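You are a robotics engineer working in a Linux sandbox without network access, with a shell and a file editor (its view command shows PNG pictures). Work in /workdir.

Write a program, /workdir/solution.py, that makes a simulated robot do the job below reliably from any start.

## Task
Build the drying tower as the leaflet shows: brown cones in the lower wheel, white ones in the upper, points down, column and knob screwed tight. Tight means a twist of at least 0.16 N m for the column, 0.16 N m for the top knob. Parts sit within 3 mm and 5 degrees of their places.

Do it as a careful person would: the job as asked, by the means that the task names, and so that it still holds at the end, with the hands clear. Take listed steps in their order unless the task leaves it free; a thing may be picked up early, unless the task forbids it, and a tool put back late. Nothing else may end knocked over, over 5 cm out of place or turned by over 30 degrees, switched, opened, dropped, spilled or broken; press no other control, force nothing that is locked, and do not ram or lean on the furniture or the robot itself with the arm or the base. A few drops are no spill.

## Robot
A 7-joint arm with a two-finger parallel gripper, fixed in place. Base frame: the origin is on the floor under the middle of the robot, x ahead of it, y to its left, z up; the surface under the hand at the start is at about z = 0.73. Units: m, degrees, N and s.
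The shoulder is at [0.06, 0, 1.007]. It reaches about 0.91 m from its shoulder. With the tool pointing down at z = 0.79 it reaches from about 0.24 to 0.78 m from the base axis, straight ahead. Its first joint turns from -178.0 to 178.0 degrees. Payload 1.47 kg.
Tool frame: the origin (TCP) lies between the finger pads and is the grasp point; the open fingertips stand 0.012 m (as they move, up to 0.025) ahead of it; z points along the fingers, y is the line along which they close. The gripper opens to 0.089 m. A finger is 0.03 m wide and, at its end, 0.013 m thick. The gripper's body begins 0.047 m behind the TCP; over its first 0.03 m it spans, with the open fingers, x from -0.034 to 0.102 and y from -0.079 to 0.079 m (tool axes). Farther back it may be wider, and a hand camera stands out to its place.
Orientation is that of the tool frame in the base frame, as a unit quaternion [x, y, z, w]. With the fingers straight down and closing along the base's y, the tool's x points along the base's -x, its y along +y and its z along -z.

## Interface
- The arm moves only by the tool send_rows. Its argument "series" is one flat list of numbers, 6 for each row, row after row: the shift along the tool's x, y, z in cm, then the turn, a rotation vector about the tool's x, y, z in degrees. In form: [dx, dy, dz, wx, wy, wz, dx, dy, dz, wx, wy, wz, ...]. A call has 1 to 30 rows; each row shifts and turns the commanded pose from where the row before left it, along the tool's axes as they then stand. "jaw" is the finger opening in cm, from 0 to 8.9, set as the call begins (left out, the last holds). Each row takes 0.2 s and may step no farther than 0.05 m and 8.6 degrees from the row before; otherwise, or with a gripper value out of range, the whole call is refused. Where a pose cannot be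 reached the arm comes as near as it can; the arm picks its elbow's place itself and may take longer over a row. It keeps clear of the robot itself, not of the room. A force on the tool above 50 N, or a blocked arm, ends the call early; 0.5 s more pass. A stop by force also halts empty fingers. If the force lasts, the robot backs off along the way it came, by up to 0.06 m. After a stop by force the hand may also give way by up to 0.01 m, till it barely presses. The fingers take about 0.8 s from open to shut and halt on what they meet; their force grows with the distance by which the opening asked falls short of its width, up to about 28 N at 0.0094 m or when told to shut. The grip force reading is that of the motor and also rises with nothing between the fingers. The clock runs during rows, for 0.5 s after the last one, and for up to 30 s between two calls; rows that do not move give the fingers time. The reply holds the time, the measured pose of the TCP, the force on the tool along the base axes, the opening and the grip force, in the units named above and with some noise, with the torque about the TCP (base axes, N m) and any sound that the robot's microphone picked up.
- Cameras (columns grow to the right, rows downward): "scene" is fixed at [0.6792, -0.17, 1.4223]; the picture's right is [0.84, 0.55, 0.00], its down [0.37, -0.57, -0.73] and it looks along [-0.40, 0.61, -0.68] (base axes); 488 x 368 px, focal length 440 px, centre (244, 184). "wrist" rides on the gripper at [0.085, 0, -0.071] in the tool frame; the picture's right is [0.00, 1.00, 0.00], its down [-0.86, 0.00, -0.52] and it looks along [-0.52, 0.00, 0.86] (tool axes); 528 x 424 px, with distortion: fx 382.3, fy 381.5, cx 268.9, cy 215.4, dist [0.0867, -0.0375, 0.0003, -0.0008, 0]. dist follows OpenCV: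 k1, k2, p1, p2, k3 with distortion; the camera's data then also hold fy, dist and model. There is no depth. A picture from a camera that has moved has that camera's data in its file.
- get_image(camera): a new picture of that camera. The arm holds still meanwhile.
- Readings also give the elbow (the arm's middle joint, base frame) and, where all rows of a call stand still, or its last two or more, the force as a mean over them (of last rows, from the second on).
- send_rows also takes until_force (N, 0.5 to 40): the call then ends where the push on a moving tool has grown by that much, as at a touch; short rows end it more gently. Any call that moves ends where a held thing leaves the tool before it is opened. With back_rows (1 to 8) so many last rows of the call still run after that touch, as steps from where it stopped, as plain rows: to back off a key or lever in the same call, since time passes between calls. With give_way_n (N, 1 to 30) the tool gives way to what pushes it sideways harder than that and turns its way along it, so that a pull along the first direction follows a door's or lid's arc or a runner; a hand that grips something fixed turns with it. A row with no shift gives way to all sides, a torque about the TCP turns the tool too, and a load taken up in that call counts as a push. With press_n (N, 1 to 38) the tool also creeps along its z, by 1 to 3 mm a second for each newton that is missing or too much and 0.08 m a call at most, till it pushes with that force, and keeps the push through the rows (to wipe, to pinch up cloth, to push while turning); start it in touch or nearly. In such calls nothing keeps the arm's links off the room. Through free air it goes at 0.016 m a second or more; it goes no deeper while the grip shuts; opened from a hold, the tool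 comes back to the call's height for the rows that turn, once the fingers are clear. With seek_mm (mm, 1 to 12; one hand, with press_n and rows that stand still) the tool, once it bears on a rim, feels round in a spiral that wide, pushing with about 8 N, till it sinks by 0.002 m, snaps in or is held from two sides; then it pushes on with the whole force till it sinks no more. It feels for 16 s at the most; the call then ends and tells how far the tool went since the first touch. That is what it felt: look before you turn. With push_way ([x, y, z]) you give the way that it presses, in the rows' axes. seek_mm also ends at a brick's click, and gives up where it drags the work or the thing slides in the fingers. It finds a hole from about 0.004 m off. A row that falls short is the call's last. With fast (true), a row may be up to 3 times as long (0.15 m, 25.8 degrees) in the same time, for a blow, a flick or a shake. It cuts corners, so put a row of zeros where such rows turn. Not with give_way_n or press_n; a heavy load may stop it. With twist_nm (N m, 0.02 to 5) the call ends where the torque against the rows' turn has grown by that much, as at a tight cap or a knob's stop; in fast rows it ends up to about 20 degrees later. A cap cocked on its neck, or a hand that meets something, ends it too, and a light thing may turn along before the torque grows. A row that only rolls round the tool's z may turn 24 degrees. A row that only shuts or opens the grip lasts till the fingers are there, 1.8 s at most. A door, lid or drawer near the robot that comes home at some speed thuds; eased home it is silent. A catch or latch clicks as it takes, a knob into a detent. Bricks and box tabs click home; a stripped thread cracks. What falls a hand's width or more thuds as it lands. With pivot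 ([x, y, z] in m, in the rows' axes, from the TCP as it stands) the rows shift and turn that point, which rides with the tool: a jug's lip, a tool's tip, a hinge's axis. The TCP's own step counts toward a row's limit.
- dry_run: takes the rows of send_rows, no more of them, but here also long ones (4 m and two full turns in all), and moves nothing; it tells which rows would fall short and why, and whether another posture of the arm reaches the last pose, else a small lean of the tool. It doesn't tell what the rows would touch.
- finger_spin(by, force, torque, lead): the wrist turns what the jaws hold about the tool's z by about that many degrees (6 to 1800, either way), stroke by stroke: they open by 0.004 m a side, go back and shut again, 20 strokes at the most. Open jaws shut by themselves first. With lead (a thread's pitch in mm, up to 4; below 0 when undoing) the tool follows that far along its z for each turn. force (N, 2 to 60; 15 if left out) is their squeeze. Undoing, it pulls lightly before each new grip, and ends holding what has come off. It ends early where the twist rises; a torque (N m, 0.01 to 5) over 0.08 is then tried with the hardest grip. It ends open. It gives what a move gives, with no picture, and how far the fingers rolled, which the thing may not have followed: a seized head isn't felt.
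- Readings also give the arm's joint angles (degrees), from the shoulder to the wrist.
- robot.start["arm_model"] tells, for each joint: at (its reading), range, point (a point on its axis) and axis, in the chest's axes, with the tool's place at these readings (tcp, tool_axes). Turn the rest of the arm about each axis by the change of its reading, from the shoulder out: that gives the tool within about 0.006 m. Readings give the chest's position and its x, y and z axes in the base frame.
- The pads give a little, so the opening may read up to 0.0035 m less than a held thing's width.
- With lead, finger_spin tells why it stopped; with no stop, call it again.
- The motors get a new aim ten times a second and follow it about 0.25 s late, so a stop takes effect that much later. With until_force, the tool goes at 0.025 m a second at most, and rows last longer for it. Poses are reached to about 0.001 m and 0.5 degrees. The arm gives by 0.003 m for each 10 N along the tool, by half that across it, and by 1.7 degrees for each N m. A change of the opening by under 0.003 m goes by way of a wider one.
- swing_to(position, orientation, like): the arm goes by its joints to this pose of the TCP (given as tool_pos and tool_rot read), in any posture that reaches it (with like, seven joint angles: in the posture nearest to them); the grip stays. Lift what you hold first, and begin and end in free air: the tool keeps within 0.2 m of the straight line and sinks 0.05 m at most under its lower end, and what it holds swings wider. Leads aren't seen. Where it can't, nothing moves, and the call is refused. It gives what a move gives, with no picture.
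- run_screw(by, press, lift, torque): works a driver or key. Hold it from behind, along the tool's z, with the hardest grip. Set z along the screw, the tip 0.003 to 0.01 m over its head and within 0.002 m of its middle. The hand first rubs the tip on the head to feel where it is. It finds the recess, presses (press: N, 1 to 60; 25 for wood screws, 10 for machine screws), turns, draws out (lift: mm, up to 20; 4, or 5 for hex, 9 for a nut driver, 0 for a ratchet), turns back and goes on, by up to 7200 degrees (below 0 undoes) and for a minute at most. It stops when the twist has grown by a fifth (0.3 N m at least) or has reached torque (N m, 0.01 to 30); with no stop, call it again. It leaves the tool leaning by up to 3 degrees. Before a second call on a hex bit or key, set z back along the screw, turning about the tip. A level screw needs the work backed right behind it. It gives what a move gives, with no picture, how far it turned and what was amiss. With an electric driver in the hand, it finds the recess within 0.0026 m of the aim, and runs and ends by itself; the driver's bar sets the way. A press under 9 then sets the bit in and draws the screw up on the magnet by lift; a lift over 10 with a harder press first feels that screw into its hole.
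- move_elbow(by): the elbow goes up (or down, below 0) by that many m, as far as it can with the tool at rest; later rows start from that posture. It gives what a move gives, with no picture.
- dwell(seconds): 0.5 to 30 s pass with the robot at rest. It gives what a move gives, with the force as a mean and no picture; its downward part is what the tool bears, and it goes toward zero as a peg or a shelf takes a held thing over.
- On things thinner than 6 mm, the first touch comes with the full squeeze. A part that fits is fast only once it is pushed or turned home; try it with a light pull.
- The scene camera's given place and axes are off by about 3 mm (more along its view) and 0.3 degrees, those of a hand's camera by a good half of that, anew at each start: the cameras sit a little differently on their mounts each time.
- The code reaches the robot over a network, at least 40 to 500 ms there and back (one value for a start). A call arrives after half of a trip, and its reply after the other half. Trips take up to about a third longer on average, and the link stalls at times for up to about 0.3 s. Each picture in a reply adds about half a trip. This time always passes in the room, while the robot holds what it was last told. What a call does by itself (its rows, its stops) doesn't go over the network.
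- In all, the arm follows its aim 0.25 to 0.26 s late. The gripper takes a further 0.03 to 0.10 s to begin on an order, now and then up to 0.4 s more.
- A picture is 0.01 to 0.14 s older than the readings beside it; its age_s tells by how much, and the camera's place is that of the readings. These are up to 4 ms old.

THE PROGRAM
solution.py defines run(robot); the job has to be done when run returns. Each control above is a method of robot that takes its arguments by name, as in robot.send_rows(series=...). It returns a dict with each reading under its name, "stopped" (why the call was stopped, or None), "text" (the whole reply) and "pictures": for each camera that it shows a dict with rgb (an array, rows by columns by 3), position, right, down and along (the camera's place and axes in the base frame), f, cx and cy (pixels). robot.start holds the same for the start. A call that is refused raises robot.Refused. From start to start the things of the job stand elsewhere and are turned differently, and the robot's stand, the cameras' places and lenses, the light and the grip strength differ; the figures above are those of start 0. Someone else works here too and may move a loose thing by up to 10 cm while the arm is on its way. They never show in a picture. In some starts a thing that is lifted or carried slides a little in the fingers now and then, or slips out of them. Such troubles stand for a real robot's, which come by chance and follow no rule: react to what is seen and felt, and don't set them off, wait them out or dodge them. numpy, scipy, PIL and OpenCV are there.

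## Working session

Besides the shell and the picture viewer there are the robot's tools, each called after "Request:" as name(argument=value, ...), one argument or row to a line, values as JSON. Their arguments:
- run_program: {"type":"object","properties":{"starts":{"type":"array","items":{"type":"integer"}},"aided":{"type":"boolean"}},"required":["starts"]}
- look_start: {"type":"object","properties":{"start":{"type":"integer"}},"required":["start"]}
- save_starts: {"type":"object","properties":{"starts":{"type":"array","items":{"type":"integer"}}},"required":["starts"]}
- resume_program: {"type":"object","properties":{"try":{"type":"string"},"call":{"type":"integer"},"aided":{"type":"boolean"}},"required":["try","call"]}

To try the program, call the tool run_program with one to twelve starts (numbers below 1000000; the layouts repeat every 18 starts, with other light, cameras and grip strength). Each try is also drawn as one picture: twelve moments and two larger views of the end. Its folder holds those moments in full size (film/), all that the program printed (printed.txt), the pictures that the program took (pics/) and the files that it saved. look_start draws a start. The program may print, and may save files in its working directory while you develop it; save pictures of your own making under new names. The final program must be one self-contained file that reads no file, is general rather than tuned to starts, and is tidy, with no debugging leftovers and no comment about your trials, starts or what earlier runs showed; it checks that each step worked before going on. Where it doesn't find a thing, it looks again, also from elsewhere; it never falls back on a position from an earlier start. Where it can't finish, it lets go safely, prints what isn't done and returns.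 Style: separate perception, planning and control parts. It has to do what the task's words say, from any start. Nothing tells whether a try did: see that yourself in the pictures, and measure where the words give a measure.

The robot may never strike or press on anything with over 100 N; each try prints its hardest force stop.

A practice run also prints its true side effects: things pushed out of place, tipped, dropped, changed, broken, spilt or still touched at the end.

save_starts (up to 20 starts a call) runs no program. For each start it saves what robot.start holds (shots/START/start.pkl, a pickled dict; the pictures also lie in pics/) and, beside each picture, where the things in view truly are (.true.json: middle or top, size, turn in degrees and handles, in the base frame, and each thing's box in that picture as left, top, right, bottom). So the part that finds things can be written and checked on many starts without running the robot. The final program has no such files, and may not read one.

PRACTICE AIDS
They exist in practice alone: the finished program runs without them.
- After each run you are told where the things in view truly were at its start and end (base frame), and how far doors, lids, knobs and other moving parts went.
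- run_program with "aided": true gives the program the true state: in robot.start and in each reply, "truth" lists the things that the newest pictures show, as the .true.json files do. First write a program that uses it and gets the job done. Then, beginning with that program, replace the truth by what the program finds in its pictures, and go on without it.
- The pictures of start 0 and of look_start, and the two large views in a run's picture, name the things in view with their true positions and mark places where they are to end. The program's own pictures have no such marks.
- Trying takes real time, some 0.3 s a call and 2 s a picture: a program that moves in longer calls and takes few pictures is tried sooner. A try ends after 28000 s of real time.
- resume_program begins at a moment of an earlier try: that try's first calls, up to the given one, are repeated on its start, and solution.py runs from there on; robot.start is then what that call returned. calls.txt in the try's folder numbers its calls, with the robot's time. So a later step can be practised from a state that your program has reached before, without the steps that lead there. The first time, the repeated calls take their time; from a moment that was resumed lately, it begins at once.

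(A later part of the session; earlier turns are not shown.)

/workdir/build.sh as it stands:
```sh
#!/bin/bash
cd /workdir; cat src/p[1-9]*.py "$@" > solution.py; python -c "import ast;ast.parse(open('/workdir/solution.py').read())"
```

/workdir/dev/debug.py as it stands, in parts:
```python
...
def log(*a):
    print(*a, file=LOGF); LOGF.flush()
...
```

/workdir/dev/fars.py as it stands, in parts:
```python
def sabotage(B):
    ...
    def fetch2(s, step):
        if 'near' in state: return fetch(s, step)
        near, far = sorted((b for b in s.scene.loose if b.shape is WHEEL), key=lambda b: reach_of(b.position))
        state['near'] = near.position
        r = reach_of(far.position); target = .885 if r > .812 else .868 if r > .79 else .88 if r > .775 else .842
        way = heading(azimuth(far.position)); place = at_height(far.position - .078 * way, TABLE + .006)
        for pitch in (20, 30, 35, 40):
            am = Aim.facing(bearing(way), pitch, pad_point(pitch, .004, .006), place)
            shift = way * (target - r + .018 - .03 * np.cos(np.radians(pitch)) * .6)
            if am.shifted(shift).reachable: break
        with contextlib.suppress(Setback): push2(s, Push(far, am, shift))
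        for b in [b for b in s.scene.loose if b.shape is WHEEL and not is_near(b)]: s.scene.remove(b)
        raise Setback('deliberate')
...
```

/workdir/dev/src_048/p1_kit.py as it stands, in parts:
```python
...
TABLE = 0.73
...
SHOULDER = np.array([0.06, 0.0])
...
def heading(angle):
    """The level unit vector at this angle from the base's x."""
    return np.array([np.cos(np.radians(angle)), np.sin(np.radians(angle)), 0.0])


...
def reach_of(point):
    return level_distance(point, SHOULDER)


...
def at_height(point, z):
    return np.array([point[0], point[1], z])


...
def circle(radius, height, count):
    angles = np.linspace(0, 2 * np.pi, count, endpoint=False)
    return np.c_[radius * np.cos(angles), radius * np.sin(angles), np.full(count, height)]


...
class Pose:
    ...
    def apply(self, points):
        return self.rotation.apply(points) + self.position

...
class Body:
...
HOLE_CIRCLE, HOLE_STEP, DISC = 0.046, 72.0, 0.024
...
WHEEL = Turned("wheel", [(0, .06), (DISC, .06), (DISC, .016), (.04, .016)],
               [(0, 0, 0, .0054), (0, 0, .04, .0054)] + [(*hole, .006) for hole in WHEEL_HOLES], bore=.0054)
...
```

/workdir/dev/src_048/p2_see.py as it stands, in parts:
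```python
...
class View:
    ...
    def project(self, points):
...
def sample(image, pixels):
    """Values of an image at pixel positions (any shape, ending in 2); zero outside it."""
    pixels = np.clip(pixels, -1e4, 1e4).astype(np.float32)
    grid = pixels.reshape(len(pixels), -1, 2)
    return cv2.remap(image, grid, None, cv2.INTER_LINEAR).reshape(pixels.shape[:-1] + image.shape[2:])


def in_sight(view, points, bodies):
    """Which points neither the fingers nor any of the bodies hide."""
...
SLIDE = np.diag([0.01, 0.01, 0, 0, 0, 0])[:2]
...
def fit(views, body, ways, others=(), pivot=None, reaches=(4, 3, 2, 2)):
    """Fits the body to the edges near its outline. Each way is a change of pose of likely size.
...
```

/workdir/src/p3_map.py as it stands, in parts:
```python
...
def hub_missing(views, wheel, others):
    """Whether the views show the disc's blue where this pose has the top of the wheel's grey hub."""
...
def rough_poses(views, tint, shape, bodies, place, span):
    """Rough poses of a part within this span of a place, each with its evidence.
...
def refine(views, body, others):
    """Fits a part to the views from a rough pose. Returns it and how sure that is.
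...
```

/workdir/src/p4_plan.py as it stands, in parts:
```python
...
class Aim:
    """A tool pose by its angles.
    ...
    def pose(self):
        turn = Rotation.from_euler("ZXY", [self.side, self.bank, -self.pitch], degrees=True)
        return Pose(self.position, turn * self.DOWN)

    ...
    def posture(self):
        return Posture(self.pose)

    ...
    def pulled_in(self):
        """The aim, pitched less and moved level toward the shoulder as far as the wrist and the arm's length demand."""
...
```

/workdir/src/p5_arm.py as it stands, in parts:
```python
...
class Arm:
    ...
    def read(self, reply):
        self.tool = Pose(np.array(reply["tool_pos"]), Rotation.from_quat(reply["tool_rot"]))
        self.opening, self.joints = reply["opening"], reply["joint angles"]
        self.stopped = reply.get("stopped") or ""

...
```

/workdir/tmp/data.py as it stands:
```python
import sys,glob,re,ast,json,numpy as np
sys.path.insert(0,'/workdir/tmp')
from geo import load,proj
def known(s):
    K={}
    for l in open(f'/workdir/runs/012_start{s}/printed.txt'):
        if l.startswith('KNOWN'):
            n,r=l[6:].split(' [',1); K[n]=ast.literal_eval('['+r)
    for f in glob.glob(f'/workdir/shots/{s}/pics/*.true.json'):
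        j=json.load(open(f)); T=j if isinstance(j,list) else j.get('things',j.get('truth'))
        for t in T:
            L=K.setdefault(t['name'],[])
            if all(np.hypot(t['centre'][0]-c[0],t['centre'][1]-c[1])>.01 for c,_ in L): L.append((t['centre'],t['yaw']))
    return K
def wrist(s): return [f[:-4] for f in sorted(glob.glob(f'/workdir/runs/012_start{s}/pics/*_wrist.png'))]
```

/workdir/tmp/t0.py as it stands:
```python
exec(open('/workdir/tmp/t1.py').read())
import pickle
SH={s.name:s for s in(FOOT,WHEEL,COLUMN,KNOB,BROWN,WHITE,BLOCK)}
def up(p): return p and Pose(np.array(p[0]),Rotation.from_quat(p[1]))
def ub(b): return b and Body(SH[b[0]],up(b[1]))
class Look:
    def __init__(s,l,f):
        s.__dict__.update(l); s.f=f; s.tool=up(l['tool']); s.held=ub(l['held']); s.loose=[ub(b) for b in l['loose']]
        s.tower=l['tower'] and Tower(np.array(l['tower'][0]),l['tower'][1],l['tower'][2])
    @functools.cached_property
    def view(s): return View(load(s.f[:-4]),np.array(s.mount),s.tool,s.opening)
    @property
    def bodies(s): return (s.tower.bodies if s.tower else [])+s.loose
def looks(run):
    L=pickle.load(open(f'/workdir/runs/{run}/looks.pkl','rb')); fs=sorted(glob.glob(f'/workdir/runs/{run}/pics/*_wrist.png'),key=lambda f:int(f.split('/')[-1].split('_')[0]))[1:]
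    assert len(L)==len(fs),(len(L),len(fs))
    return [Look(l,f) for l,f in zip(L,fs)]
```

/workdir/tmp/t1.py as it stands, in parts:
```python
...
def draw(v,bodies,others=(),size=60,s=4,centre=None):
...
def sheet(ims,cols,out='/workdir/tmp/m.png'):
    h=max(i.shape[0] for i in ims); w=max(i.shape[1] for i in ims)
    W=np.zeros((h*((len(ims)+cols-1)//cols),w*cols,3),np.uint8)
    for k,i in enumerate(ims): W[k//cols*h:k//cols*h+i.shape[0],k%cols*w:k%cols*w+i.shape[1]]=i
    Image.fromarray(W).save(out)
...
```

```bash
cd /workdir && cp dev/candidate_048.py solution.py; for d in runs/052*; do echo "== $d"; sed -n '7,$p' $d/dev.log | grep -vE "File|Traceback|\^|raise|self\.|B\.build|SystemError" | cut -c1-250; done
```

```text
== runs/052_start287
  PUSH top=False wheel(0.78@74 z20) lean 0 r=0.696 roll=0 pitch=30 L=0.11
#20 t=51.7 cpu=20 push  J=[77, 23, -27, 102, 12, 57, 126]
#28 t=83.7 cpu=24 look_for wheel(0.77@74 z20) lean 0 J=[63, 31, 12, 105, -13, 22, 9]
  fallen wheel(0.78@74 z20) lean 0 share 0.89 err [ 0.5 -0.2  0. ] lean 0.0/0 yaw -0.5
#41 !!! SETBACK deliberate
#41 t=112.0 cpu=39 recover  J=[62, 58, 29, 46, -24, 80, -126]
#41 t=112.0 cpu=39 survey    J=[62, 58, 29, 46, -24, 80, -126]
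  surveyed True 3 carry(0.51@29 z0) wheel(0.59@76 z0) knob(0.69@58 z0) colum(0.66@92 z0) foot(0.57@54 z0) missing ['wheel']
  hints cpu=44 wheel(0.77@73 z20) lean 0 wheel(0.59@75 z55) lean 0 wheel(0.55@69 z145) lean 0
#49 t=137.2 cpu=44 look_for wheel(0.77@73 z20) lean 0 J=[17, -13, -2, 105, 0, 58, 0]
  fallen wheel(0.78@74 z20) lean 0 share 0.88 err [ 0.4 -0.1  0. ] lean 0.0/0 yaw -0.5
#65 t=185.8 cpu=61 take wheel(0.78@74 z20) lean 0 r=0.775 roll=-0 pitch=20 J=[79, 57, -19, 44, 16, 80, 127]
  locate wheel share 0.87 moved [0. 0. 0.] 0.0 err [ 0.5 -0.1  0. ] lean 0.0/0 yaw -0.4
  locate wheel share 0.63 moved [-0.1 -0.3  0. ] -0.3 err [ 0.4 -0.4  0. ] lean 0.0/0 yaw -0.7
#72 t=212.4 cpu=62 mount wheel J=[73, 60, 2, 57, -2, 43, 1]
  held wheel at [-15.7  -0.   53.5] MOVED [ 0.  -0.   0.8] turn [ 0.2  0.4 -0.4] o=0.0307 err [-0.3  0.1 -0.4] lean 0.4/0 yaw 0.5
  tower share 0.87 moved [0. 0. 0.] [0. 0.] err [ 0.3 -0.1  0.2] lean 0.0/0
  lowered high=-0.3 r=0.563 roll=-22 pitch=19 off [0.1 0.3 0. ]
  tower share 0.77 moved [0. 0. 0.] [-0.6  0. ] err [ 0.3 -0.1  0. ] lean 0.0/0 yaw 0.5
  seated wheel share 0.76 dz 0.5 lean 0.8 err [ 0.3 -0.1  0. ] lean 0.0/0 yaw 0.5

END #80 t=230.6 done=1 cpu=66
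== runs/052_start312
  PUSH top=False wheel(0.82@73 z20) lean 0 r=0.738 roll=0 pitch=30 L=0.07
#20 t=51.8 cpu=21 push  J=[53, 6, -7, 123, 1, 50, 133]
#28 t=84.0 cpu=24 look_for wheel(0.82@73 z20) lean 0 J=[65, 37, 8, 98, -12, 20, 8]
  fallen wheel(0.82@73 z20) lean 0 share 0.84 err [-0.4  1.4  0. ] lean 0.0/0 yaw 0.2
#42 !!! SETBACK deliberate
#42 t=110.8 cpu=33 recover  J=[70, 55, 6, 47, -5, 78, -134]
#42 t=110.8 cpu=33 survey    J=[70, 55, 6, 47, -5, 78, -134]
  surveyed True 4 carry(0.64@26 z0) wheel(0.51@78 z0) knob(0.64@54 z0) colum(0.59@87 z0) foot(0.48@48 z0) missing ['wheel']
  hints cpu=39 wheel(0.81@73 z20) lean 0 wheel(0.51@79 z80) lean 0 wheel(0.76@68 z145) lean 0
#52 t=134.6 cpu=39 look_for wheel(0.81@73 z20) lean 0 J=[19, -13, -2, 105, 0, 57, 0]
  fallen wheel(0.82@73 z20) lean 0 share 0.83 err [-0.4  1.2  0. ] lean 0.0/0 yaw 0.2
#64 t=175.4 cpu=51 take wheel(0.82@73 z20) lean 0 r=0.818 roll=15 pitch=30 J=[72, 56, -7, 46, 6, 78, 130]
  locate wheel share 0.88 moved [-0.1  0.1  0. ] 0.1 err [-0.5  1.3  0. ] lean 0.0/0 yaw 0.3
  locate wheel share 0.78 moved [-0.1 -0.3  0. ] -0.4 err [-0.6  1.1  0. ] lean 0.0/0 yaw -0.0
#76 t=207.3 cpu=55 mount wheel J=[64, 68, 15, 48, -5, 36, -18]
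    #80 ELBOW J=[-20, 10, 59, 133, 35, 36, -97] z=1.2935 tool z=0.8722
  held wheel at [-24.    0.   50.5] same o=0.0315 err [-0.4  1.   0.5] lean 0.3/0 yaw 0.4
  tower share 0.00 moved [0. 0. 0.] [0. 0.] err [-0.2  0.4  0.2] lean 0.0/0
    #84 ELBOW J=[-20, 10, 59, 133, 34, 36, -97] z=1.2931 tool z=0.8716
    #85 ELBOW J=[-13, 22, 53, 135, 27, 24, -96] z=1.2647 tool z=0.8063
  lowered high=0.6 r=0.481 roll=61 pitch=30 off [ 0.8 -0.1  0. ]
    #86 ELBOW J=[-13, 22, 53, 135, 27, 24, -96] z=1.2653 tool z=0.8065
    #87 ELBOW J=[-21, 14, 58, 135, 32, 33, -100] z=1.2849 tool z=0.8446
  tower share 0.79 moved [0. 0. 0.] [-0.2  0. ] err [-1.2  0.4  0. ] lean 0.0/0 yaw 0.2
  seated wheel share 0.70 dz 0.8 lean 1.0 err [-1.2  0.4  0. ] lean 0.0/0 yaw 0.2

END #88 t=233.4 done=1 cpu=61
== runs/052_start315
  locate foot share 0.75 moved [0.6 1.6 0. ] 0.0 err [0.3 1.1 0.2] lean 0.0/0
  surveyed True 4 carry(0.45@-9 z0) wheel(0.45@54 z0) wheel(0.60@45 z0) knob(0.44@11 z0) colum(0.61@62 z0) foot(0.39@29 z0) missing []
  PUSH top=False wheel(0.60@45 z20) lean 0 r=0.522 roll=0 pitch=20 L=0.24
#34 t=70.2 cpu=22 push  J=[14, -11, 16, 142, 4, 49, -137]
#38 t=95.6 cpu=24 look_for wheel(0.60@45 z20) lean 0 J=[26, 7, 18, 137, -5, 20, 4]
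  fallen wheel(0.60@45 z20) lean 0 share 0.87 err [0.2 1.2 0. ] lean 0.0/0 yaw -0.4
#51 !!! SETBACK deliberate
#51 t=124.5 cpu=40 recover  J=[31, 26, 18, 97, -9, 59, -127]
#51 t=124.5 cpu=40 survey    J=[31, 26, 18, 97, -9, 59, -127]
  surveyed True 4 carry(0.45@-9 z-0) wheel(0.45@54 z0) knob(0.44@11 z0) colum(0.61@62 z0) foot(0.39@29 z0) missing ['wheel']
  hints cpu=47 wheel(0.60@45 z20) lean 0 wheel(0.46@53 z80) lean 0
#61 t=153.5 cpu=47 look_for wheel(0.60@45 z20) lean 0 J=[-24, -14, -1, 105, 0, 57, 0]
  fallen wheel(0.60@45 z20) lean 0 share 0.86 err [0.2 1.2 0. ] lean 0.0/0 yaw -0.4
#78 t=209.8 cpu=65 take wheel(0.60@45 z20) lean 0 r=0.601 roll=-0 pitch=0 J=[49, 21, -11, 103, 5, 57, 127]
  locate wheel share 0.89 moved [-0.4 -0.1  0. ] 0.0 err [-0.2  1.1  0. ] lean 0.0/0 yaw -0.3
  locate wheel share 0.72 moved [-0.  -0.6  0. ] -0.0 err [-0.2  0.5  0. ] lean 0.0/0 yaw -0.4
#85 t=240.2 cpu=68 mount wheel J=[37, 35, 10, 94, -7, 51, 4]
  held wheel at [ 1.5 -0.  51.1] MOVED [ 0. -0. -1.] turn [0.  0.  0.5] o=0.032 err [0.5 0.3 1.4] lean 0.3/0 yaw -0.1
  tower share 0.80 moved [0. 0. 0.] [0. 0.] err [0.3 1.1 0.2] lean 0.0/0
  lowered high=1.3 r=0.389 roll=11 pitch=-0 off [-0.  -0.4  0. ]
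  tower share 0.77 moved [0. 0. 0.] [0.1 0. ] err [0.3 0.1 0. ] lean 0.0/0 yaw -0.5
  seated wheel share 0.71 dz 0.3 lean 0.7 err [0.3 0.1 0. ] lean 0.0/0 yaw -0.5

END #92 t=255.8 done=1 cpu=71
== runs/052_start317
  PUSH top=False wheel(0.81@79 z20) lean 0 r=0.729 roll=0 pitch=30 L=0.06
#18 t=50.2 cpu=20 push  J=[55, 6, -2, 123, 0, 51, 133]
#27 t=82.8 cpu=24 look_for wheel(0.81@79 z20) lean 0 J=[74, 36, 6, 99, -9, 19, 6]
  fallen wheel(0.81@79 z20) lean 0 share 0.82 err [0.4 0.3 0. ] lean 0.0/0 yaw -0.4
#41 !!! SETBACK deliberate
#41 t=109.3 cpu=33 recover  J=[77, 56, 6, 46, -5, 79, -133]
#41 t=109.3 cpu=33 survey    J=[77, 56, 6, 46, -5, 79, -133]
  surveyed True 3 carry(0.61@29 z-0) wheel(0.57@77 z0) knob(0.71@61 z0) colum(0.65@73 z0) foot(0.48@54 z0) missing ['wheel']
  hints cpu=38 wheel(0.81@79 z20) lean 0 wheel(0.56@76 z55) lean 0 wheel(0.53@70 z145) lean 0
#49 t=131.4 cpu=38 look_for wheel(0.81@79 z20) lean 0 J=[15, -13, 0, 105, 0, 58, 0]
  fallen wheel(0.81@79 z20) lean 0 share 0.84 err [0.2 0.2 0. ] lean 0.0/0 yaw -0.5
#61 t=171.7 cpu=52 take wheel(0.81@79 z20) lean 0 r=0.808 roll=-15 pitch=30 J=[85, 58, -20, 45, 17, 80, 126]
  locate wheel share 0.81 moved [ 0.  -0.2  0. ] 0.1 err [0.3 0.1 0. ] lean 0.0/0 yaw -0.4
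  locate wheel share 0.60 moved [-0.3 -0.2  0. ] -2.3 err [-0.1 -0.1  0. ] lean 0.0/0 yaw -2.7
#71 t=201.2 cpu=56 mount wheel J=[82, 63, -3, 56, -11, 33, 25]
    #73 ELBOW J=[14, 31, 47, 116, 0, 22, -50] z=1.2402 tool z=0.8649
  held wheel at [-25.1  -0.   49.9] MOVED [-0.  -0.  -1.2] turn [ 1.2 -0.9 -2. ] o=0.0319 err [ 0.3 -0.3  0.6] lean 0.7/0 yaw -0.1
  tower share 0.00 moved [0. 0. 0.] [0. 0.] err [0.4 0.3 0.2] lean 0.0/0
  lowered high=1.1 r=0.479 roll=64 pitch=31 off [-0.2 -0.1  0. ]
  tower share 0.79 moved [0. 0. 0.] [-0.1  0. ] err [-0.6  0.3  0. ] lean 0.0/0 yaw -0.5
  seated wheel share 0.80 dz 0.2 lean 0.4 err [-0.6  0.3  0. ] lean 0.0/0 yaw -0.5

END #87 t=230.3 done=1 cpu=60
```

```bash
cd /workdir && sed -i 's/far.position - .078 \* way/far.position - .097 * way/; s/shift = way \* (target - r + .018 - .03 \* np.cos(np.radians(pitch)) \* .6)/shift = way * (target - r + .014)/; s/raise SystemError(.rig done.)/B.PATIENCE = 0/' dev/fars.py && ./build.sh dev/debug.py dev/fars.py; tail -12 dev/fars.py
```

```text
        way = heading(azimuth(far.position)); place = at_height(far.position - .097 * way, TABLE + .006)
        for pitch in (20, 30, 35, 40):
            am = Aim.facing(bearing(way), pitch, pad_point(pitch, .004, .006), place)
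            shift = way * (target - r + .014)
            if am.shifted(shift).reachable: break
        with contextlib.suppress(Setback): push2(s, Push(far, am, shift))
        for b in [b for b in s.scene.loose if b.shape is WHEEL and not is_near(b)]: s.scene.remove(b)
        raise Setback('deliberate')
    def mount2(s, step):
        mount(s, step)
        B.PATIENCE = 0
    Builder.fetch, Builder.mount = fetch2, mount2
```

Request:
run_program(
  starts=[312,317,291,287],
  aided=true,
)

```text
start 312: the program ran to its end; ended at 263 s after 115 calls; force stops 0; side effects: none; picture: runs/053_start312/film.png
truly, at the start (base frame, m): tower foot middle [0.386, 0.357, 0.765], turned 91.0 degrees; cone wheel middle [0.169, 0.493, 0.75], turned 136.0 degrees; cone wheel middle [0.3, 0.781, 0.75], turned 171.0 degrees; brown cone middle [0.591, 0.346, 0.78], turned -74.0 degrees; brown cone middle [0.601, 0.31, 0.78], turned -74.0 degrees; brown cone middle [0.612, 0.273, 0.78], turned -74.0 degrees; brown cone middle [0.622, 0.237, 0.78], turned -74.0 degrees; brown cone middle [0.632, 0.2, 0.78], turned -74.0 degrees; white cone middle [0.634, 0.359, 0.78], turned -74.0 degrees; white cone middle [0.645, 0.322, 0.78], turned -74.0 degrees; white cone middle [0.655, 0.286, 0.78], turned -74.0 degrees; white cone middle [0.665, 0.249, 0.78], turned -74.0 degrees; white cone middle [0.676, 0.213, 0.78], turned -74.0 degrees; column middle [0.089, 0.586, 0.786], turned -15.0 degrees; top knob middle [0.436, 0.521, 0.741], turned -65.0 degrees
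truly, at the end (base frame, m): tower foot middle [0.386, 0.357, 0.765], turned 91.0 degrees; cone wheel middle [0.169, 0.493, 0.75], turned 136.0 degrees; cone wheel middle [0.386, 0.357, 0.77], turned -168.0 degrees; brown cone middle [0.591, 0.346, 0.78], turned -74.0 degrees; brown cone middle [0.601, 0.31, 0.78], turned -74.0 degrees; brown cone middle [0.612, 0.273, 0.78], turned -74.0 degrees; brown cone middle [0.622, 0.237, 0.78], turned -74.0 degrees; brown cone middle [0.632, 0.2, 0.78], turned -74.0 degrees; white cone middle [0.634, 0.359, 0.78], turned -74.0 degrees; white cone middle [0.645, 0.322, 0.78], turned -74.0 degrees; white cone middle [0.655, 0.286, 0.78], turned -74.0 degrees; white cone middle [0.665, 0.249, 0.78], turned -74.0 degrees; white cone middle [0.676, 0.213, 0.78], turned -74.0 degrees; column middle [0.089, 0.586, 0.786], turned -15.0 degrees; top knob middle [0.436, 0.521, 0.741], turned -65.0 degrees; carrying block middle [0.633, 0.279, 0.745], turned -74.0 degrees
RESULT deliberate

start 317: the program ran to its end; ended at 486 s after 199 calls; force stops 0; side effects: none; picture: runs/053_start317/film.png
truly, at the start (base frame, m): tower foot middle [0.343, 0.388, 0.765], turned -118.0 degrees; cone wheel middle [0.189, 0.553, 0.75], turned 135.0 degrees; cone wheel middle [0.21, 0.794, 0.75], turned -71.0 degrees; brown cone middle [0.538, 0.347, 0.78], turned -58.0 degrees; brown cone middle [0.558, 0.315, 0.78], turned -58.0 degrees; brown cone middle [0.578, 0.283, 0.78], turned -58.0 degrees; brown cone middle [0.598, 0.251, 0.78], turned -58.0 degrees; brown cone middle [0.618, 0.218, 0.78], turned -58.0 degrees; white cone middle [0.576, 0.371, 0.78], turned -58.0 degrees; white cone middle [0.597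, 0.339, 0.78], turned -58.0 degrees; white cone middle [0.617, 0.307, 0.78], turned -58.0 degrees; white cone middle [0.637, 0.274, 0.78], turned -58.0 degrees; white cone middle [0.657, 0.242, 0.78], turned -58.0 degrees; column middle [0.246, 0.624, 0.786], turned -58.0 degrees; top knob middle [0.401, 0.626, 0.741], turned 44.0 degrees; carrying block middle [0.597, 0.295, 0.745], turned -58.0 degrees
truly, at the end (base frame, m): tower foot middle [0.343, 0.388, 0.765], turned -118.0 degrees; cone wheel middle [0.189, 0.553, 0.75], turned 135.0 degrees; cone wheel middle [0.344, 0.388, 0.77], turned -162.0 degrees; brown cone middle [0.538, 0.347, 0.78], turned -58.0 degrees; brown cone middle [0.558, 0.315, 0.78], turned -58.0 degrees; brown cone middle [0.578, 0.283, 0.78], turned -58.0 degrees; brown cone middle [0.598, 0.251, 0.78], turned -58.0 degrees; brown cone middle [0.618, 0.218, 0.78], turned -58.0 degrees; white cone middle [0.576, 0.371, 0.78], turned -58.0 degrees; white cone middle [0.597, 0.339, 0.78], turned -58.0 degrees; white cone middle [0.617, 0.307, 0.78], turned -58.0 degrees; white cone middle [0.637, 0.274, 0.78], turned -58.0 degrees; white cone middle [0.657, 0.242, 0.78], turned -58.0 degrees; column middle [0.246, 0.624, 0.786], turned -58.0 degrees; top knob middle [0.401, 0.626, 0.741], turned 44.0 degrees; carrying block middle [0.597, 0.295, 0.745], turned -58.0 degrees
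RESULT the arm fell short of its aim

start 291: the program ran to its end; ended at 238 s after 106 calls; force stops 0; side effects: none; picture: runs/053_start291/film.png
truly, at the start (base frame, m): tower foot middle [0.138, 0.406, 0.765], turned 21.0 degrees; cone wheel middle [-0.03, 0.572, 0.75], turned -164.0 degrees; cone wheel middle [0.217, 0.752, 0.75], turned -132.0 degrees; brown cone middle [0.379, 0.39, 0.78], turned -61.0 degrees; brown cone middle [0.397, 0.356, 0.78], turned -61.0 degrees; brown cone middle [0.416, 0.323, 0.78], turned -61.0 degrees; brown cone middle [0.434, 0.29, 0.78], turned -61.0 degrees; brown cone middle [0.453, 0.256, 0.78], turned -61.0 degrees; white cone middle [0.418, 0.411, 0.78], turned -61.0 degrees; white cone middle [0.437, 0.378, 0.78], turned -61.0 degrees; white cone middle [0.455, 0.345, 0.78], turned -61.0 degrees; white cone middle [0.474, 0.311, 0.78], turned -61.0 degrees; white cone middle [0.492, 0.278, 0.78], turned -61.0 degrees; column middle [0.09, 0.639, 0.786], turned -30.0 degrees; top knob middle [0.202, 0.593, 0.741], turned -70.0 degrees
truly, at the end (base frame, m): tower foot middle [0.138, 0.406, 0.765], turned 21.0 degrees; cone wheel middle [-0.03, 0.572, 0.75], turned -164.0 degrees; cone wheel middle [0.138, 0.406, 0.77], turned -64.0 degrees; brown cone middle [0.379, 0.39, 0.78], turned -61.0 degrees; brown cone middle [0.397, 0.356, 0.78], turned -61.0 degrees; brown cone middle [0.416, 0.323, 0.78], turned -61.0 degrees; brown cone middle [0.434, 0.29, 0.78], turned -61.0 degrees; brown cone middle [0.453, 0.256, 0.78], turned -61.0 degrees; white cone middle [0.418, 0.411, 0.78], turned -61.0 degrees; white cone middle [0.437, 0.378, 0.78], turned -61.0 degrees; white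 cone middle [0.455, 0.345, 0.78], turned -61.0 degrees; white cone middle [0.474, 0.311, 0.78], turned -61.0 degrees; white cone middle [0.492, 0.278, 0.78], turned -61.0 degrees; column middle [0.09, 0.639, 0.786], turned -30.0 degrees; top knob middle [0.202, 0.593, 0.741], turned -70.0 degrees; carrying block middle [0.435, 0.334, 0.745], turned -61.0 degrees
RESULT deliberate

start 287: the program ran to its end; ended at 255 s after 107 calls; force stops 0; side effects: none; picture: runs/053_start287/film.png
truly, at the start (base frame, m): tower foot middle [0.391, 0.458, 0.765], turned -128.0 degrees; cone wheel middle [0.205, 0.575, 0.75], turned 47.0 degrees; cone wheel middle [0.276, 0.745, 0.75], turned -120.0 degrees; brown cone middle [0.43, 0.275, 0.78], turned -39.0 degrees; brown cone middle [0.46, 0.251, 0.78], turned -39.0 degrees; brown cone middle [0.489, 0.227, 0.78], turned -39.0 degrees; brown cone middle [0.519, 0.204, 0.78], turned -39.0 degrees; brown cone middle [0.549, 0.18, 0.78], turned -39.0 degrees; white cone middle [0.458, 0.31, 0.78], turned -39.0 degrees; white cone middle [0.488, 0.286, 0.78], turned -39.0 degrees; white cone middle [0.517, 0.262, 0.78], turned -39.0 degrees; white cone middle [0.547, 0.239, 0.78], turned -39.0 degrees; white cone middle [0.577, 0.215, 0.78], turned -39.0 degrees; column middle [0.033, 0.66, 0.786], turned -79.0 degrees; top knob middle [0.43, 0.582, 0.741], turned -152.0 degrees; carrying block middle [0.503, 0.245, 0.745], turned -39.0 degrees
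truly, at the end (base frame, m): tower foot middle [0.391, 0.458, 0.765], turned -128.0 degrees; cone wheel middle [0.205, 0.575, 0.75], turned 47.0 degrees; cone wheel middle [0.391, 0.458, 0.77], turned -160.0 degrees; brown cone middle [0.43, 0.275, 0.78], turned -39.0 degrees; brown cone middle [0.46, 0.251, 0.78], turned -39.0 degrees; brown cone middle [0.489, 0.227, 0.78], turned -39.0 degrees; brown cone middle [0.519, 0.204, 0.78], turned -39.0 degrees; brown cone middle [0.549, 0.18, 0.78], turned -39.0 degrees; white cone middle [0.458, 0.31, 0.78], turned -39.0 degrees; white cone middle [0.488, 0.286, 0.78], turned -39.0 degrees; white cone middle [0.517, 0.262, 0.78], turned -39.0 degrees; white cone middle [0.547, 0.239, 0.78], turned -39.0 degrees; white cone middle [0.577, 0.215, 0.78], turned -39.0 degrees; column middle [0.033, 0.66, 0.786], turned -79.0 degrees; top knob middle [0.43, 0.582, 0.741], turned -152.0 degrees; carrying block middle [0.503, 0.245, 0.745], turned -39.0 degrees
RESULT deliberate
```

```bash
cd /workdir && cp dev/candidate_048.py solution.py; for d in runs/053*; do echo "== $d"; sed -n '7,$p' $d/dev.log | grep -vE "File|Traceback|\^|raise|self\.|B\.build|SystemError| survey |recover|seated|tower share" | cut -c1-330; done
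```

```text
== runs/053_start287
  PUSH top=False wheel(0.78@74 z20) lean 0 r=0.677 roll=0 pitch=30 L=0.12
#34 t=65.5 cpu=20 push  J=[26, 24, 33, 102, -15, 57, -124]
#43 t=98.1 cpu=23 look_for wheel(0.80@74 z20) lean 0 J=[78, 28, -4, 111, 5, 20, -4]
  fallen wheel(0.80@74 z20) lean 0 share 0.88 err [1. 0. 0.] lean 0.0/0 yaw 0.0
#58 !!! SETBACK deliberate
  surveyed True 3 carry(0.51@29 z0) wheel(0.59@76 z0) knob(0.69@58 z0) colum(0.66@92 z0) foot(0.57@54 z0) missing ['wheel']
  hints cpu=41 wheel(0.79@73 z20) lean 0 wheel(0.59@75 z55) lean 0 wheel(0.55@69 z145) lean 0
#66 t=151.2 cpu=41 look_for wheel(0.79@73 z20) lean 0 J=[17, -13, -2, 105, -1, 58, 0]
  fallen wheel(0.80@74 z20) lean 0 share 0.87 err [0.9 0.1 0. ] lean 0.0/0 yaw 0.1
#80 t=194.0 cpu=56 take wheel(0.80@74 z20) lean 0 r=0.796 roll=-30 pitch=30 J=[80, 57, -22, 46, 18, 80, 126]
  locate wheel share 0.90 moved [ 0.1 -0.2  0. ] -0.0 err [ 1.  -0.1  0. ] lean 0.0/0 yaw 0.0
  locate wheel share 0.75 moved [ 0.1 -0.   0. ] -0.2 err [ 1.1 -0.1  0. ] lean 0.0/0 yaw -0.1
#90 t=224.8 cpu=60 mount wheel J=[84, 63, -13, 56, -9, 38, 43]
  held wheel at [-26.4   0.   48.1] MOVED [-0.8  0.  -2.1] turn [ 2.3 -2.6 -3.8] o=0.0296 err [0.1 0.5 1.7] lean 2.7/1 yaw -1.1
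  lowered high=38.5 r=0.563 roll=-56 pitch=33 off [-0.3  0.7  0. ]
#106 t=251.9 cpu=64 withdraw  J=[95, 22, -33, 121, -36, 32, 96]
END #107 t=255.0 done=1 cpu=64
== runs/053_start291
  PUSH top=False wheel(0.77@78 z20) lean 0 r=0.673 roll=0 pitch=20 L=0.09
#34 t=60.8 cpu=19 push  J=[51, -7, 29, 138, 5, 49, -137]
#45 t=94.6 cpu=22 look_for wheel(0.80@78 z20) lean 0 J=[75, 29, 4, 106, -4, 26, 3]
  fallen wheel(0.79@78 z20) lean 0 share 0.82 err [0.5 0.5 0. ] lean 0.0/0 yaw -0.4
#57 !!! SETBACK deliberate
  surveyed True 3 carry(0.50@42 z0) wheel(0.58@99 z0) knob(0.61@76 z0) colum(0.64@87 z0) foot(0.41@79 z0) missing ['wheel']
  hints cpu=38 wheel(0.79@78 z20) lean 0 wheel(0.57@97 z55) lean 0 wheel(0.75@80 z145) lean 0
#65 t=141.3 cpu=38 look_for wheel(0.79@78 z20) lean 0 J=[31, -13, 1, 105, 0, 58, 0]
  fallen wheel(0.79@78 z20) lean 0 share 0.86 err [0.5 0.5 0. ] lean 0.0/0 yaw -0.5
#87 t=188.1 cpu=51 take wheel(0.79@78 z20) lean 0 r=0.791 roll=0 pitch=20 J=[71, 56, 18, 48, -15, 78, -129]
  locate wheel share 0.85 moved [ 0.1 -0.1  0. ] 0.1 err [0.6 0.4 0. ] lean 0.0/0 yaw -0.4
  locate wheel share 0.52 moved [-0.3 -0.4  0. ] -2.8 err [0.3 0.  0. ] lean 0.0/0 yaw -3.2
#94 t=214.2 cpu=55 mount wheel J=[80, 66, -4, 46, 5, 48, -2]
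  held wheel at [-15.3   0.   48.6] MOVED [ 0.4  0.  -4.8] turn [ 1.1 -2.  -3. ] o=0.0308 err [-0.5  1.   4.8] lean 2.1/0 yaw -0.7
  lowered high=40.2 r=0.412 roll=66 pitch=22 off [-0.3  0.3  0. ]
#105 t=235.2 cpu=60 withdraw  J=[41, -3, 27, 144, 37, 40, -105]
END #106 t=238.2 done=1 cpu=60
== runs/053_start312
  PUSH top=False wheel(0.82@73 z20) lean 0 r=0.719 roll=0 pitch=30 L=0.08
#34 t=66.5 cpu=20 push  J=[5, 9, 44, 123, -8, 51, -128]
#45 t=103.0 cpu=24 look_for wheel(0.85@73 z20) lean 0 J=[72, 33, 1, 104, -2, 17, 1]
  fallen wheel(0.85@73 z20) lean 0 share 0.84 err [-0.6  1.1  0. ] lean 0.0/0 yaw -0.1
#61 !!! SETBACK deliberate
  surveyed True 4 carry(0.64@26 z-0) wheel(0.51@78 z0) knob(0.64@54 z0) colum(0.59@87 z0) foot(0.48@48 z0) missing ['wheel']
  hints cpu=36 wheel(0.84@73 z20) lean 0 wheel(0.51@79 z80) lean 0 wheel(0.79@70 z110) lean 0
#71 t=154.0 cpu=36 look_for wheel(0.84@73 z20) lean 0 J=[19, -13, -1, 105, 0, 58, 0]
  fallen wheel(0.85@73 z20) lean 0 share 0.85 err [-0.7  1.1  0. ] lean 0.0/0 yaw -0.1
#93 t=204.2 cpu=48 take wheel(0.85@73 z20) lean 0 r=0.842 roll=15 pitch=40 J=[63, 56, 22, 48, -19, 79, -128]
  locate wheel share 0.86 moved [ 0. -0.  0.] 0.1 err [-0.7  1.1  0. ] lean 0.0/0 yaw -0.0
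  locate wheel share 0.78 moved [ 0.1 -0.1  0. ] -0.4 err [-0.6  0.9  0. ] lean 0.0/0 yaw -0.4
#103 t=233.8 cpu=52 mount wheel J=[75, 71, -6, 47, 33, 26, -38]
  held wheel at [-31.4   0.   46.1] same o=0.0314 err [-0.2  0.2  0. ] lean 0.2/0 yaw -0.4
  lowered high=16.8 r=0.481 roll=61 pitch=40 off [-0.3 -0.1  0. ]
#114 t=259.8 cpu=59 withdraw  J=[19, 9, 12, 134, 60, 44, -124]
END #115 t=263.0 done=1 cpu=59
== runs/053_start317
  PUSH top=False wheel(0.81@79 z20) lean 0 r=0.713 roll=0 pitch=20 L=0.07
#18 t=48.4 cpu=20 push  J=[55, 6, -3, 123, 1, 51, 133]
#27 t=83.1 cpu=23 look_for wheel(0.86@79 z20) lean 0 J=[78, 36, 2, 94, -2, 30, 1]
  fallen wheel(0.86@79 z20) lean 180 share 0.82 err [0.1 0.2 0. ] lean 180.0/0 yaw -34.3
#41 !!! SETBACK deliberate
  surveyed True 3 carry(0.61@29 z0) wheel(0.57@77 z0) knob(0.71@61 z0) colum(0.65@73 z0) foot(0.48@54 z0) missing ['wheel']
  hints cpu=35 wheel(0.85@79 z20) lean 0 wheel(0.56@76 z55) lean 0 wheel(0.80@78 z145) lean 0
#49 t=128.9 cpu=35 look_for wheel(0.85@79 z20) lean 0 J=[18, -13, -2, 105, -1, 57, 1]
  fallen wheel(0.86@79 z38) lean 145 share 0.36 err [ 0.6  3.4 17.6] lean 145.0/0 yaw -16.5
  fallen wheel(0.86@79 z29) lean 155 share 0.40 err [0.4 3.3 9. ] lean 155.0/0 yaw -3.3
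#87 t=208.8 cpu=55 look_for wheel(0.56@76 z55) lean 0 J=[84, 56, -17, 47, 14, 79, 127]
  fallen wheel(0.57@76 z59) lean 169 share 0.12 err [ 6.1 -2.4 38.8] lean 168.9/0 yaw -12.6
#99 t=236.2 cpu=64 look_for wheel(0.80@78 z145) lean 0 J=[60, 22, 18, 102, -8, 58, -129]
  fallen wheel(0.86@79 z20) lean 0 share 0.80 err [0.3 0.5 0. ] lean 0.0/0 yaw -0.3
  fallen wheel(0.86@79 z20) lean 0 share 0.84 err [0.2 0.4 0. ] lean 0.0/0 yaw -0.4
  PUSH top=True wheel(0.86@79 z20) lean 0 r=0.811 roll=20 pitch=30 L=0.09
#126 t=295.3 cpu=88 push  J=[69, 57, 24, 46, -20, 80, -128]
    #133 send_rows p=[0.1723, 0.718, 0.783] F=[0.8, 1.0, 4.6] o=0.0052 J=[76, 48, 6, 88, 21, 16, -40] []
#135 !!! SETBACK the arm fell short of its aim
#137 !!! SETBACK the arm fell short of its aim
#139 !!! SETBACK the arm fell short of its aim
  surveyed True 3 carry(0.61@29 z0) wheel(0.57@77 z0) knob(0.71@61 z0) colum(0.65@73 z0) foot(0.48@54 z0) missing ['wheel']
  hints cpu=96 wheel(0.78@81 z20) lean 0 wheel(0.56@76 z55) lean 0 wheel(0.54@70 z145) lean 0
#147 t=363.1 cpu=96 look_for wheel(0.78@81 z20) lean 0 J=[18, -13, -2, 105, -1, 58, 1]
  fallen wheel(0.78@81 z20) lean 0 share 0.83 err [0.3 0.8 0. ] lean 0.0/0 yaw 0.1
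#175 t=423.7 cpu=113 take wheel(0.78@81 z20) lean 0 r=0.777 roll=-0 pitch=20 J=[72, 57, 23, 46, -20, 80, -127]
  locate wheel share 0.82 moved [ 0.2 -0.4  0. ] -0.1 err [0.4 0.5 0. ] lean 0.0/0 yaw -0.1
  locate wheel share 0.66 moved [-0.5 -0.   0. ] 0.2 err [-0.   0.4  0. ] lean 0.0/0 yaw 0.1
#184 t=452.2 cpu=114 mount wheel J=[89, 61, -14, 56, 17, 45, -8]
    #188 ELBOW J=[122, 11, -63, 131, -15, 37, 80] z=1.2869 tool z=0.873
  held wheel at [-16.8  -0.   51.7] MOVED [-1.  -0.  -2.8] turn [-0.9 -2.9  2.4] o=0.0296 err [-0.6 -0.1  1.8] lean 2.8/1 yaw 0.4
    #192 ELBOW J=[126, 11, -66, 133, -19, 35, 82] z=1.2928 tool z=0.8699
    #193 ELBOW J=[121, 16, -61, 134, -14, 30, 80] z=1.2815 tool z=0.8437
  lowered high=39.5 r=0.479 roll=-60 pitch=23 off [0.  0.1 0. ]
    #194 ELBOW J=[121, 16, -61, 134, -14, 30, 80] z=1.2815 tool z=0.8439
    #195 ELBOW J=[114, 21, -54, 135, -9, 24, 77] z=1.2695 tool z=0.8068
    #195 send_rows p=[0.339, 0.3882, 0.8068] F=[1.7, 0.8, -1.9] o=0.0296 J=[114, 21, -54, 135, -9, 24, 77] ['the tool went since the first touch: [0.0001, -0.0006, -0.0366]', 'stopped in row 8: it sank and bears again, or is held from two sides; the commanded pose is now the measured one']
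    #196 ELBOW J=[114, 21, -54, 135, -9, 24, 77] z=1.2699 tool z=0.8068
    #197 ELBOW J=[124, 13, -62, 135, -18, 31, 83] z=1.2863 tool z=0.8475
#198 t=482.2 cpu=118 withdraw  J=[124, 13, -62, 135, -18, 31, 83]
    #199 ELBOW J=[129, -17, -56, 115, -38, 73, 90] z=1.2943 tool z=1.0506
END #199 t=485.6 done=1 cpu=118
```

```bash
cd /workdir && grep -n "def draw" -A16 tmp/t1.py | head -40; grep -n "def sheet" -A8 tmp/t1.py; cat > tmp/far2.py <<'E'
exec(open('/workdir/tmp/tight.py').read().rsplit("if __name__",1)[0])
L=looks('053_start317'); idx=[i for i,l in enumerate(L) if l.tag[-1]=='inspect' and 'look_for' in l.tag]
groups=[idx[k:k+4] for k in range(0,len(idx),4)]; ims=[]
for g in groups[:3]:
    V=[L[i].view for i in g]; l=L[g[-1]]
    t=max((t for i in g for t in L[i].truth if t['name']=='cone wheel'),key=lambda t:reach_of(t['centre']))
    b=Body(WHEEL,Pose(at_height(t['centre'],TABLE)))
    out=[]
    for ring in (circle(0.011, WHEEL.height + 0.0005, 12), circle(0.035, DISC + 0.0005, 12)):
        points=b.pose.apply(ring)
        for view in V:
            c=np.log(sample(view.image, view.project(points))[in_sight(view, points, [b,*l.bodies])]+4)
            out.append(f'{len(c)}:{np.median(c[:,2]-c[:,0]) if len(c) else 0:.2f}')
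    print(out,hub_missing(V,b,l.bodies),[round(fit([v],b,SLIDE*.01,l.bodies,reaches=(2,))[1],2) for v in V])
    r=refine(V,b,l.bodies); print('  refine',r[0].pose.lean,r[1])
    seeds=[body for _,body in rough_poses(V,l.tint,WHEEL,l.bodies,b.middle,.11)]
    for s in seeds+[b]:
        r=refine(V,s,l.bodies); print('  seed',np.round((s.position-b.position)*1e3),'->',round(r[0].pose.lean),np.round((r[0].middle-b.middle)*1e3),round(r[1],2))
    ims+=[draw(v,[b],size=130,s=1) for v in V]
sheet(ims,4)
E
timeout 300 python tmp/far2.py
```

```text
9:def draw(v,bodies,others=(),size=60,s=4,centre=None):
10-    b=bodies[0]; u=v.project(b.point(b.shape.height/2)) if centre is None else np.array(centre); x0,y0=np.round(u).astype(int)-size
11-    M=np.float32([[s,0,-x0*s+(s-1)/2],[0,s,-y0*s+(s-1)/2]])
12-    im=cv2.warpAffine((255*(v.image/255)**.7).astype(np.uint8),M,(2*size*s,2*size*s),flags=cv2.INTER_CUBIC)
13-    for b in bodies:
14-        o=Outline(v,b,others,2)
15-        if len(o.local)==0: continue
16-        off,w=o.peaks()
17-        for p,d,k in zip(o.pixels,off,w):
18-            q=((p-[x0,y0])*s+(s-1)/2).round().astype(int); cv2.circle(im,tuple(map(int,q)),1,(0,255,0) if abs(d)<1 and k>.5 else (255,0,0),-1)
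19-    return im
20-def sheet(ims,cols,out='/workdir/tmp/m.png'):
21-    h=max(i.shape[0] for i in ims); w=max(i.shape[1] for i in ims)
22-    W=np.zeros((h*((len(ims)+cols-1)//cols),w*cols,3),np.uint8)
23-    for k,i in enumerate(ims): W[k//cols*h:k//cols*h+i.shape[0],k%cols*w:k%cols*w+i.shape[1]]=i
24-    Image.fromarray(W).save(out)
25-S13=[18,19,21,23,25,27,28,31,32,33,34,35]
20:def sheet(ims,cols,out='/workdir/tmp/m.png'):
21-    h=max(i.shape[0] for i in ims); w=max(i.shape[1] for i in ims)
22-    W=np.zeros((h*((len(ims)+cols-1)//cols),w*cols,3),np.uint8)
23-    for k,i in enumerate(ims): W[k//cols*h:k//cols*h+i.shape[0],k%cols*w:k%cols*w+i.shape[1]]=i
24-    Image.fromarray(W).save(out)
25-S13=[18,19,21,23,25,27,28,31,32,33,34,35]
26-def run13(s,mount=np.zeros(6)):
27-    j=json.load(open(f'/workdir/runs/013_start{s}/log.json')); fs=sorted(glob.glob(f'/workdir/runs/013_start{s}/pics/*_wrist.png'))[1:]
28-    V={}
['0:0.00', '0:0.00', '0:0.00', '10:-0.18', '9:0.61', '0:0.00', '2:0.59', '9:0.56'] False [0.52, 0.76, 0.67, 0.77]
  refine 0.5010162077444994 0.8128893971443176
  seed [ 0. -8.  0.] -> 14 [ 0. -2. -2.] 0.26
  seed [  0. -23.  15.] -> 9 [ -4. -18.  10.] 0.18
  seed [ -3. -38.  35.] -> 172 [ -6. -38.  16.] 0.17
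  seed [-24. -47.  60.] -> 10 [-26. -47.  60.] 0.08
  seed [ 36. -62.  60.] -> 2 [ 33. -61.  59.] 0.09
  seed [0. 0. 0.] -> 1 [0. 0. 1.] 0.81
['10:-0.19', '0:0.00', '0:0.00', '0:0.00', '9:0.56', '2:0.58', '0:0.00', '9:0.62'] False [0.73, 0.48, 0.74, 0.64]
  refine 0.48539076065526443 0.8189449310302734
  seed [-2. -8.  0.] -> 9 [-0. -1. -4.] 0.31
  seed [  1. -23.  15.] -> 3 [ -3. -21.  14.] 0.16
  seed [ -2. -38.  35.] -> 172 [ -5. -37.  17.] 0.17
  seed [-23. -47.  60.] -> 10 [-26. -45.  59.] 0.09
  seed [ 37. -62.  60.] -> 3 [ 33. -61.  60.] 0.1
  seed [0. 0. 0.] -> 0 [0. 1. 0.] 0.82
['0:0.00', '0:0.00', '0:0.00', '7:-0.18', '9:0.62', '0:0.00', '1:0.56', '7:0.55'] False [0.6, 0.73, 0.66, 0.56]
  refine 0.43322797336330127 0.8335549235343933
  seed [ 0. -8.  0.] -> 23 [ 1. -3.  1.] 0.28
  seed [  0. -23.  15.] -> 8 [ -3. -18.  12.] 0.17
  seed [ -3. -38.  35.] -> 166 [ -1. -30.   9.] 0.17
  seed [ -3. -65.  60.] -> 170 [ -5. -61.  40.] 0.1
  seed [0. 0. 0.] -> 0 [0. 0. 1.] 0.83
```

View /workdir/tmp/m.png

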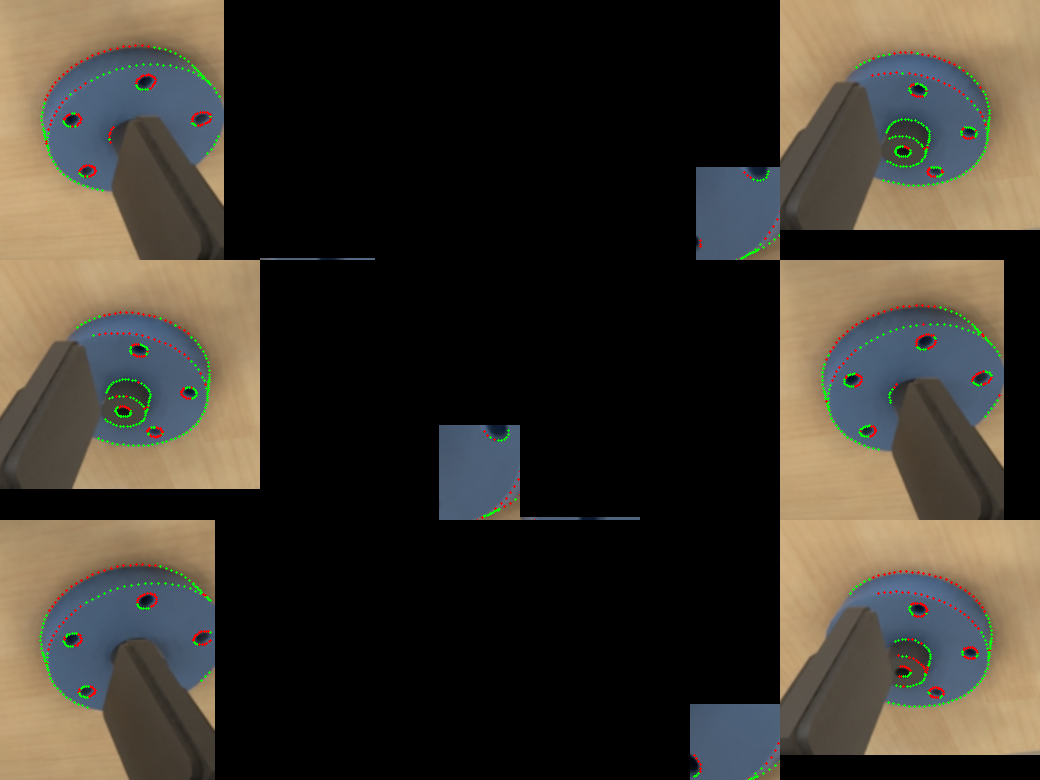

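```bash
cd /workdir && ls runs/053_start317; sed -n 128,142p runs/053_start317/calls.txt | cut -c1-400; cat > tmp/q.py <<'E'
exec(open('/workdir/tmp/t1.py').read())
for r,z,p,roll in ((.727,.783,30,20),(.727,.81,30,20),(.727,.86,30,20),(.727,.81,10,20),(.72,.89,30,6),(.78,.89,30,6),(.83,.89,30,6),(.72,.89,20,6),(.78,.89,20,6)):
    a=Aim(at_height(SHOULDER,z)+r*heading(80),roll,p); print(r,z,p,np.round(a.posture.joints),a.reachable,round(reach_of(a.pulled_in().position),3),a.pulled_in().pitch)
E
python tmp/q.py
```

```text
calls.txt
dev.log
film
film.png
looks.pkl
pics
printed.txt
solution.py
128 315.0 s swing_to
129 317.9 s send_rows
130 321.0 s send_rows
131 322.6 s send_rows
132 326.3 s send_rows
133 333.0 s send_rows
134 334.6 s send_rows
135 336.1 s send_rows
136 339.5 s send_rows
137 342.8 s send_rows
138 346.2 s send_rows
139 349.5 s send_rows
140 352.8 s send_rows
141 354.5 s send_rows
142 357.1 s swing_to
0.727 0.783 30 [ 80.  49.   0.  87.  32.  19. -49.] True 0.727 30
0.727 0.81 30 [ 79.  46.   0.  87.  29.  21. -46.] True 0.727 30
0.727 0.86 30 [ 79.  40.   0.  88.  25.  26. -41.] True 0.727 30
0.727 0.81 10 [ 79.  56.   0.  61.   4.  54. -23.] True 0.727 10
0.72 0.89 30 [ 80.  36.   0.  92.   8.  23. -13.] True 0.72 30
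0.78 0.89 30 [ 80.  48.   0.  70.   6.  32. -11.] True 0.78 30
0.83 0.89 30 [79. 67.  0. 37.  5. 46. -9.] False 0.822 30
0.72 0.89 20 [80. 40.  0. 80.  3. 41. -9.] True 0.72 20
0.78 0.89 20 [79. 57.  0. 50.  3. 53. -8.] True 0.78 20
```

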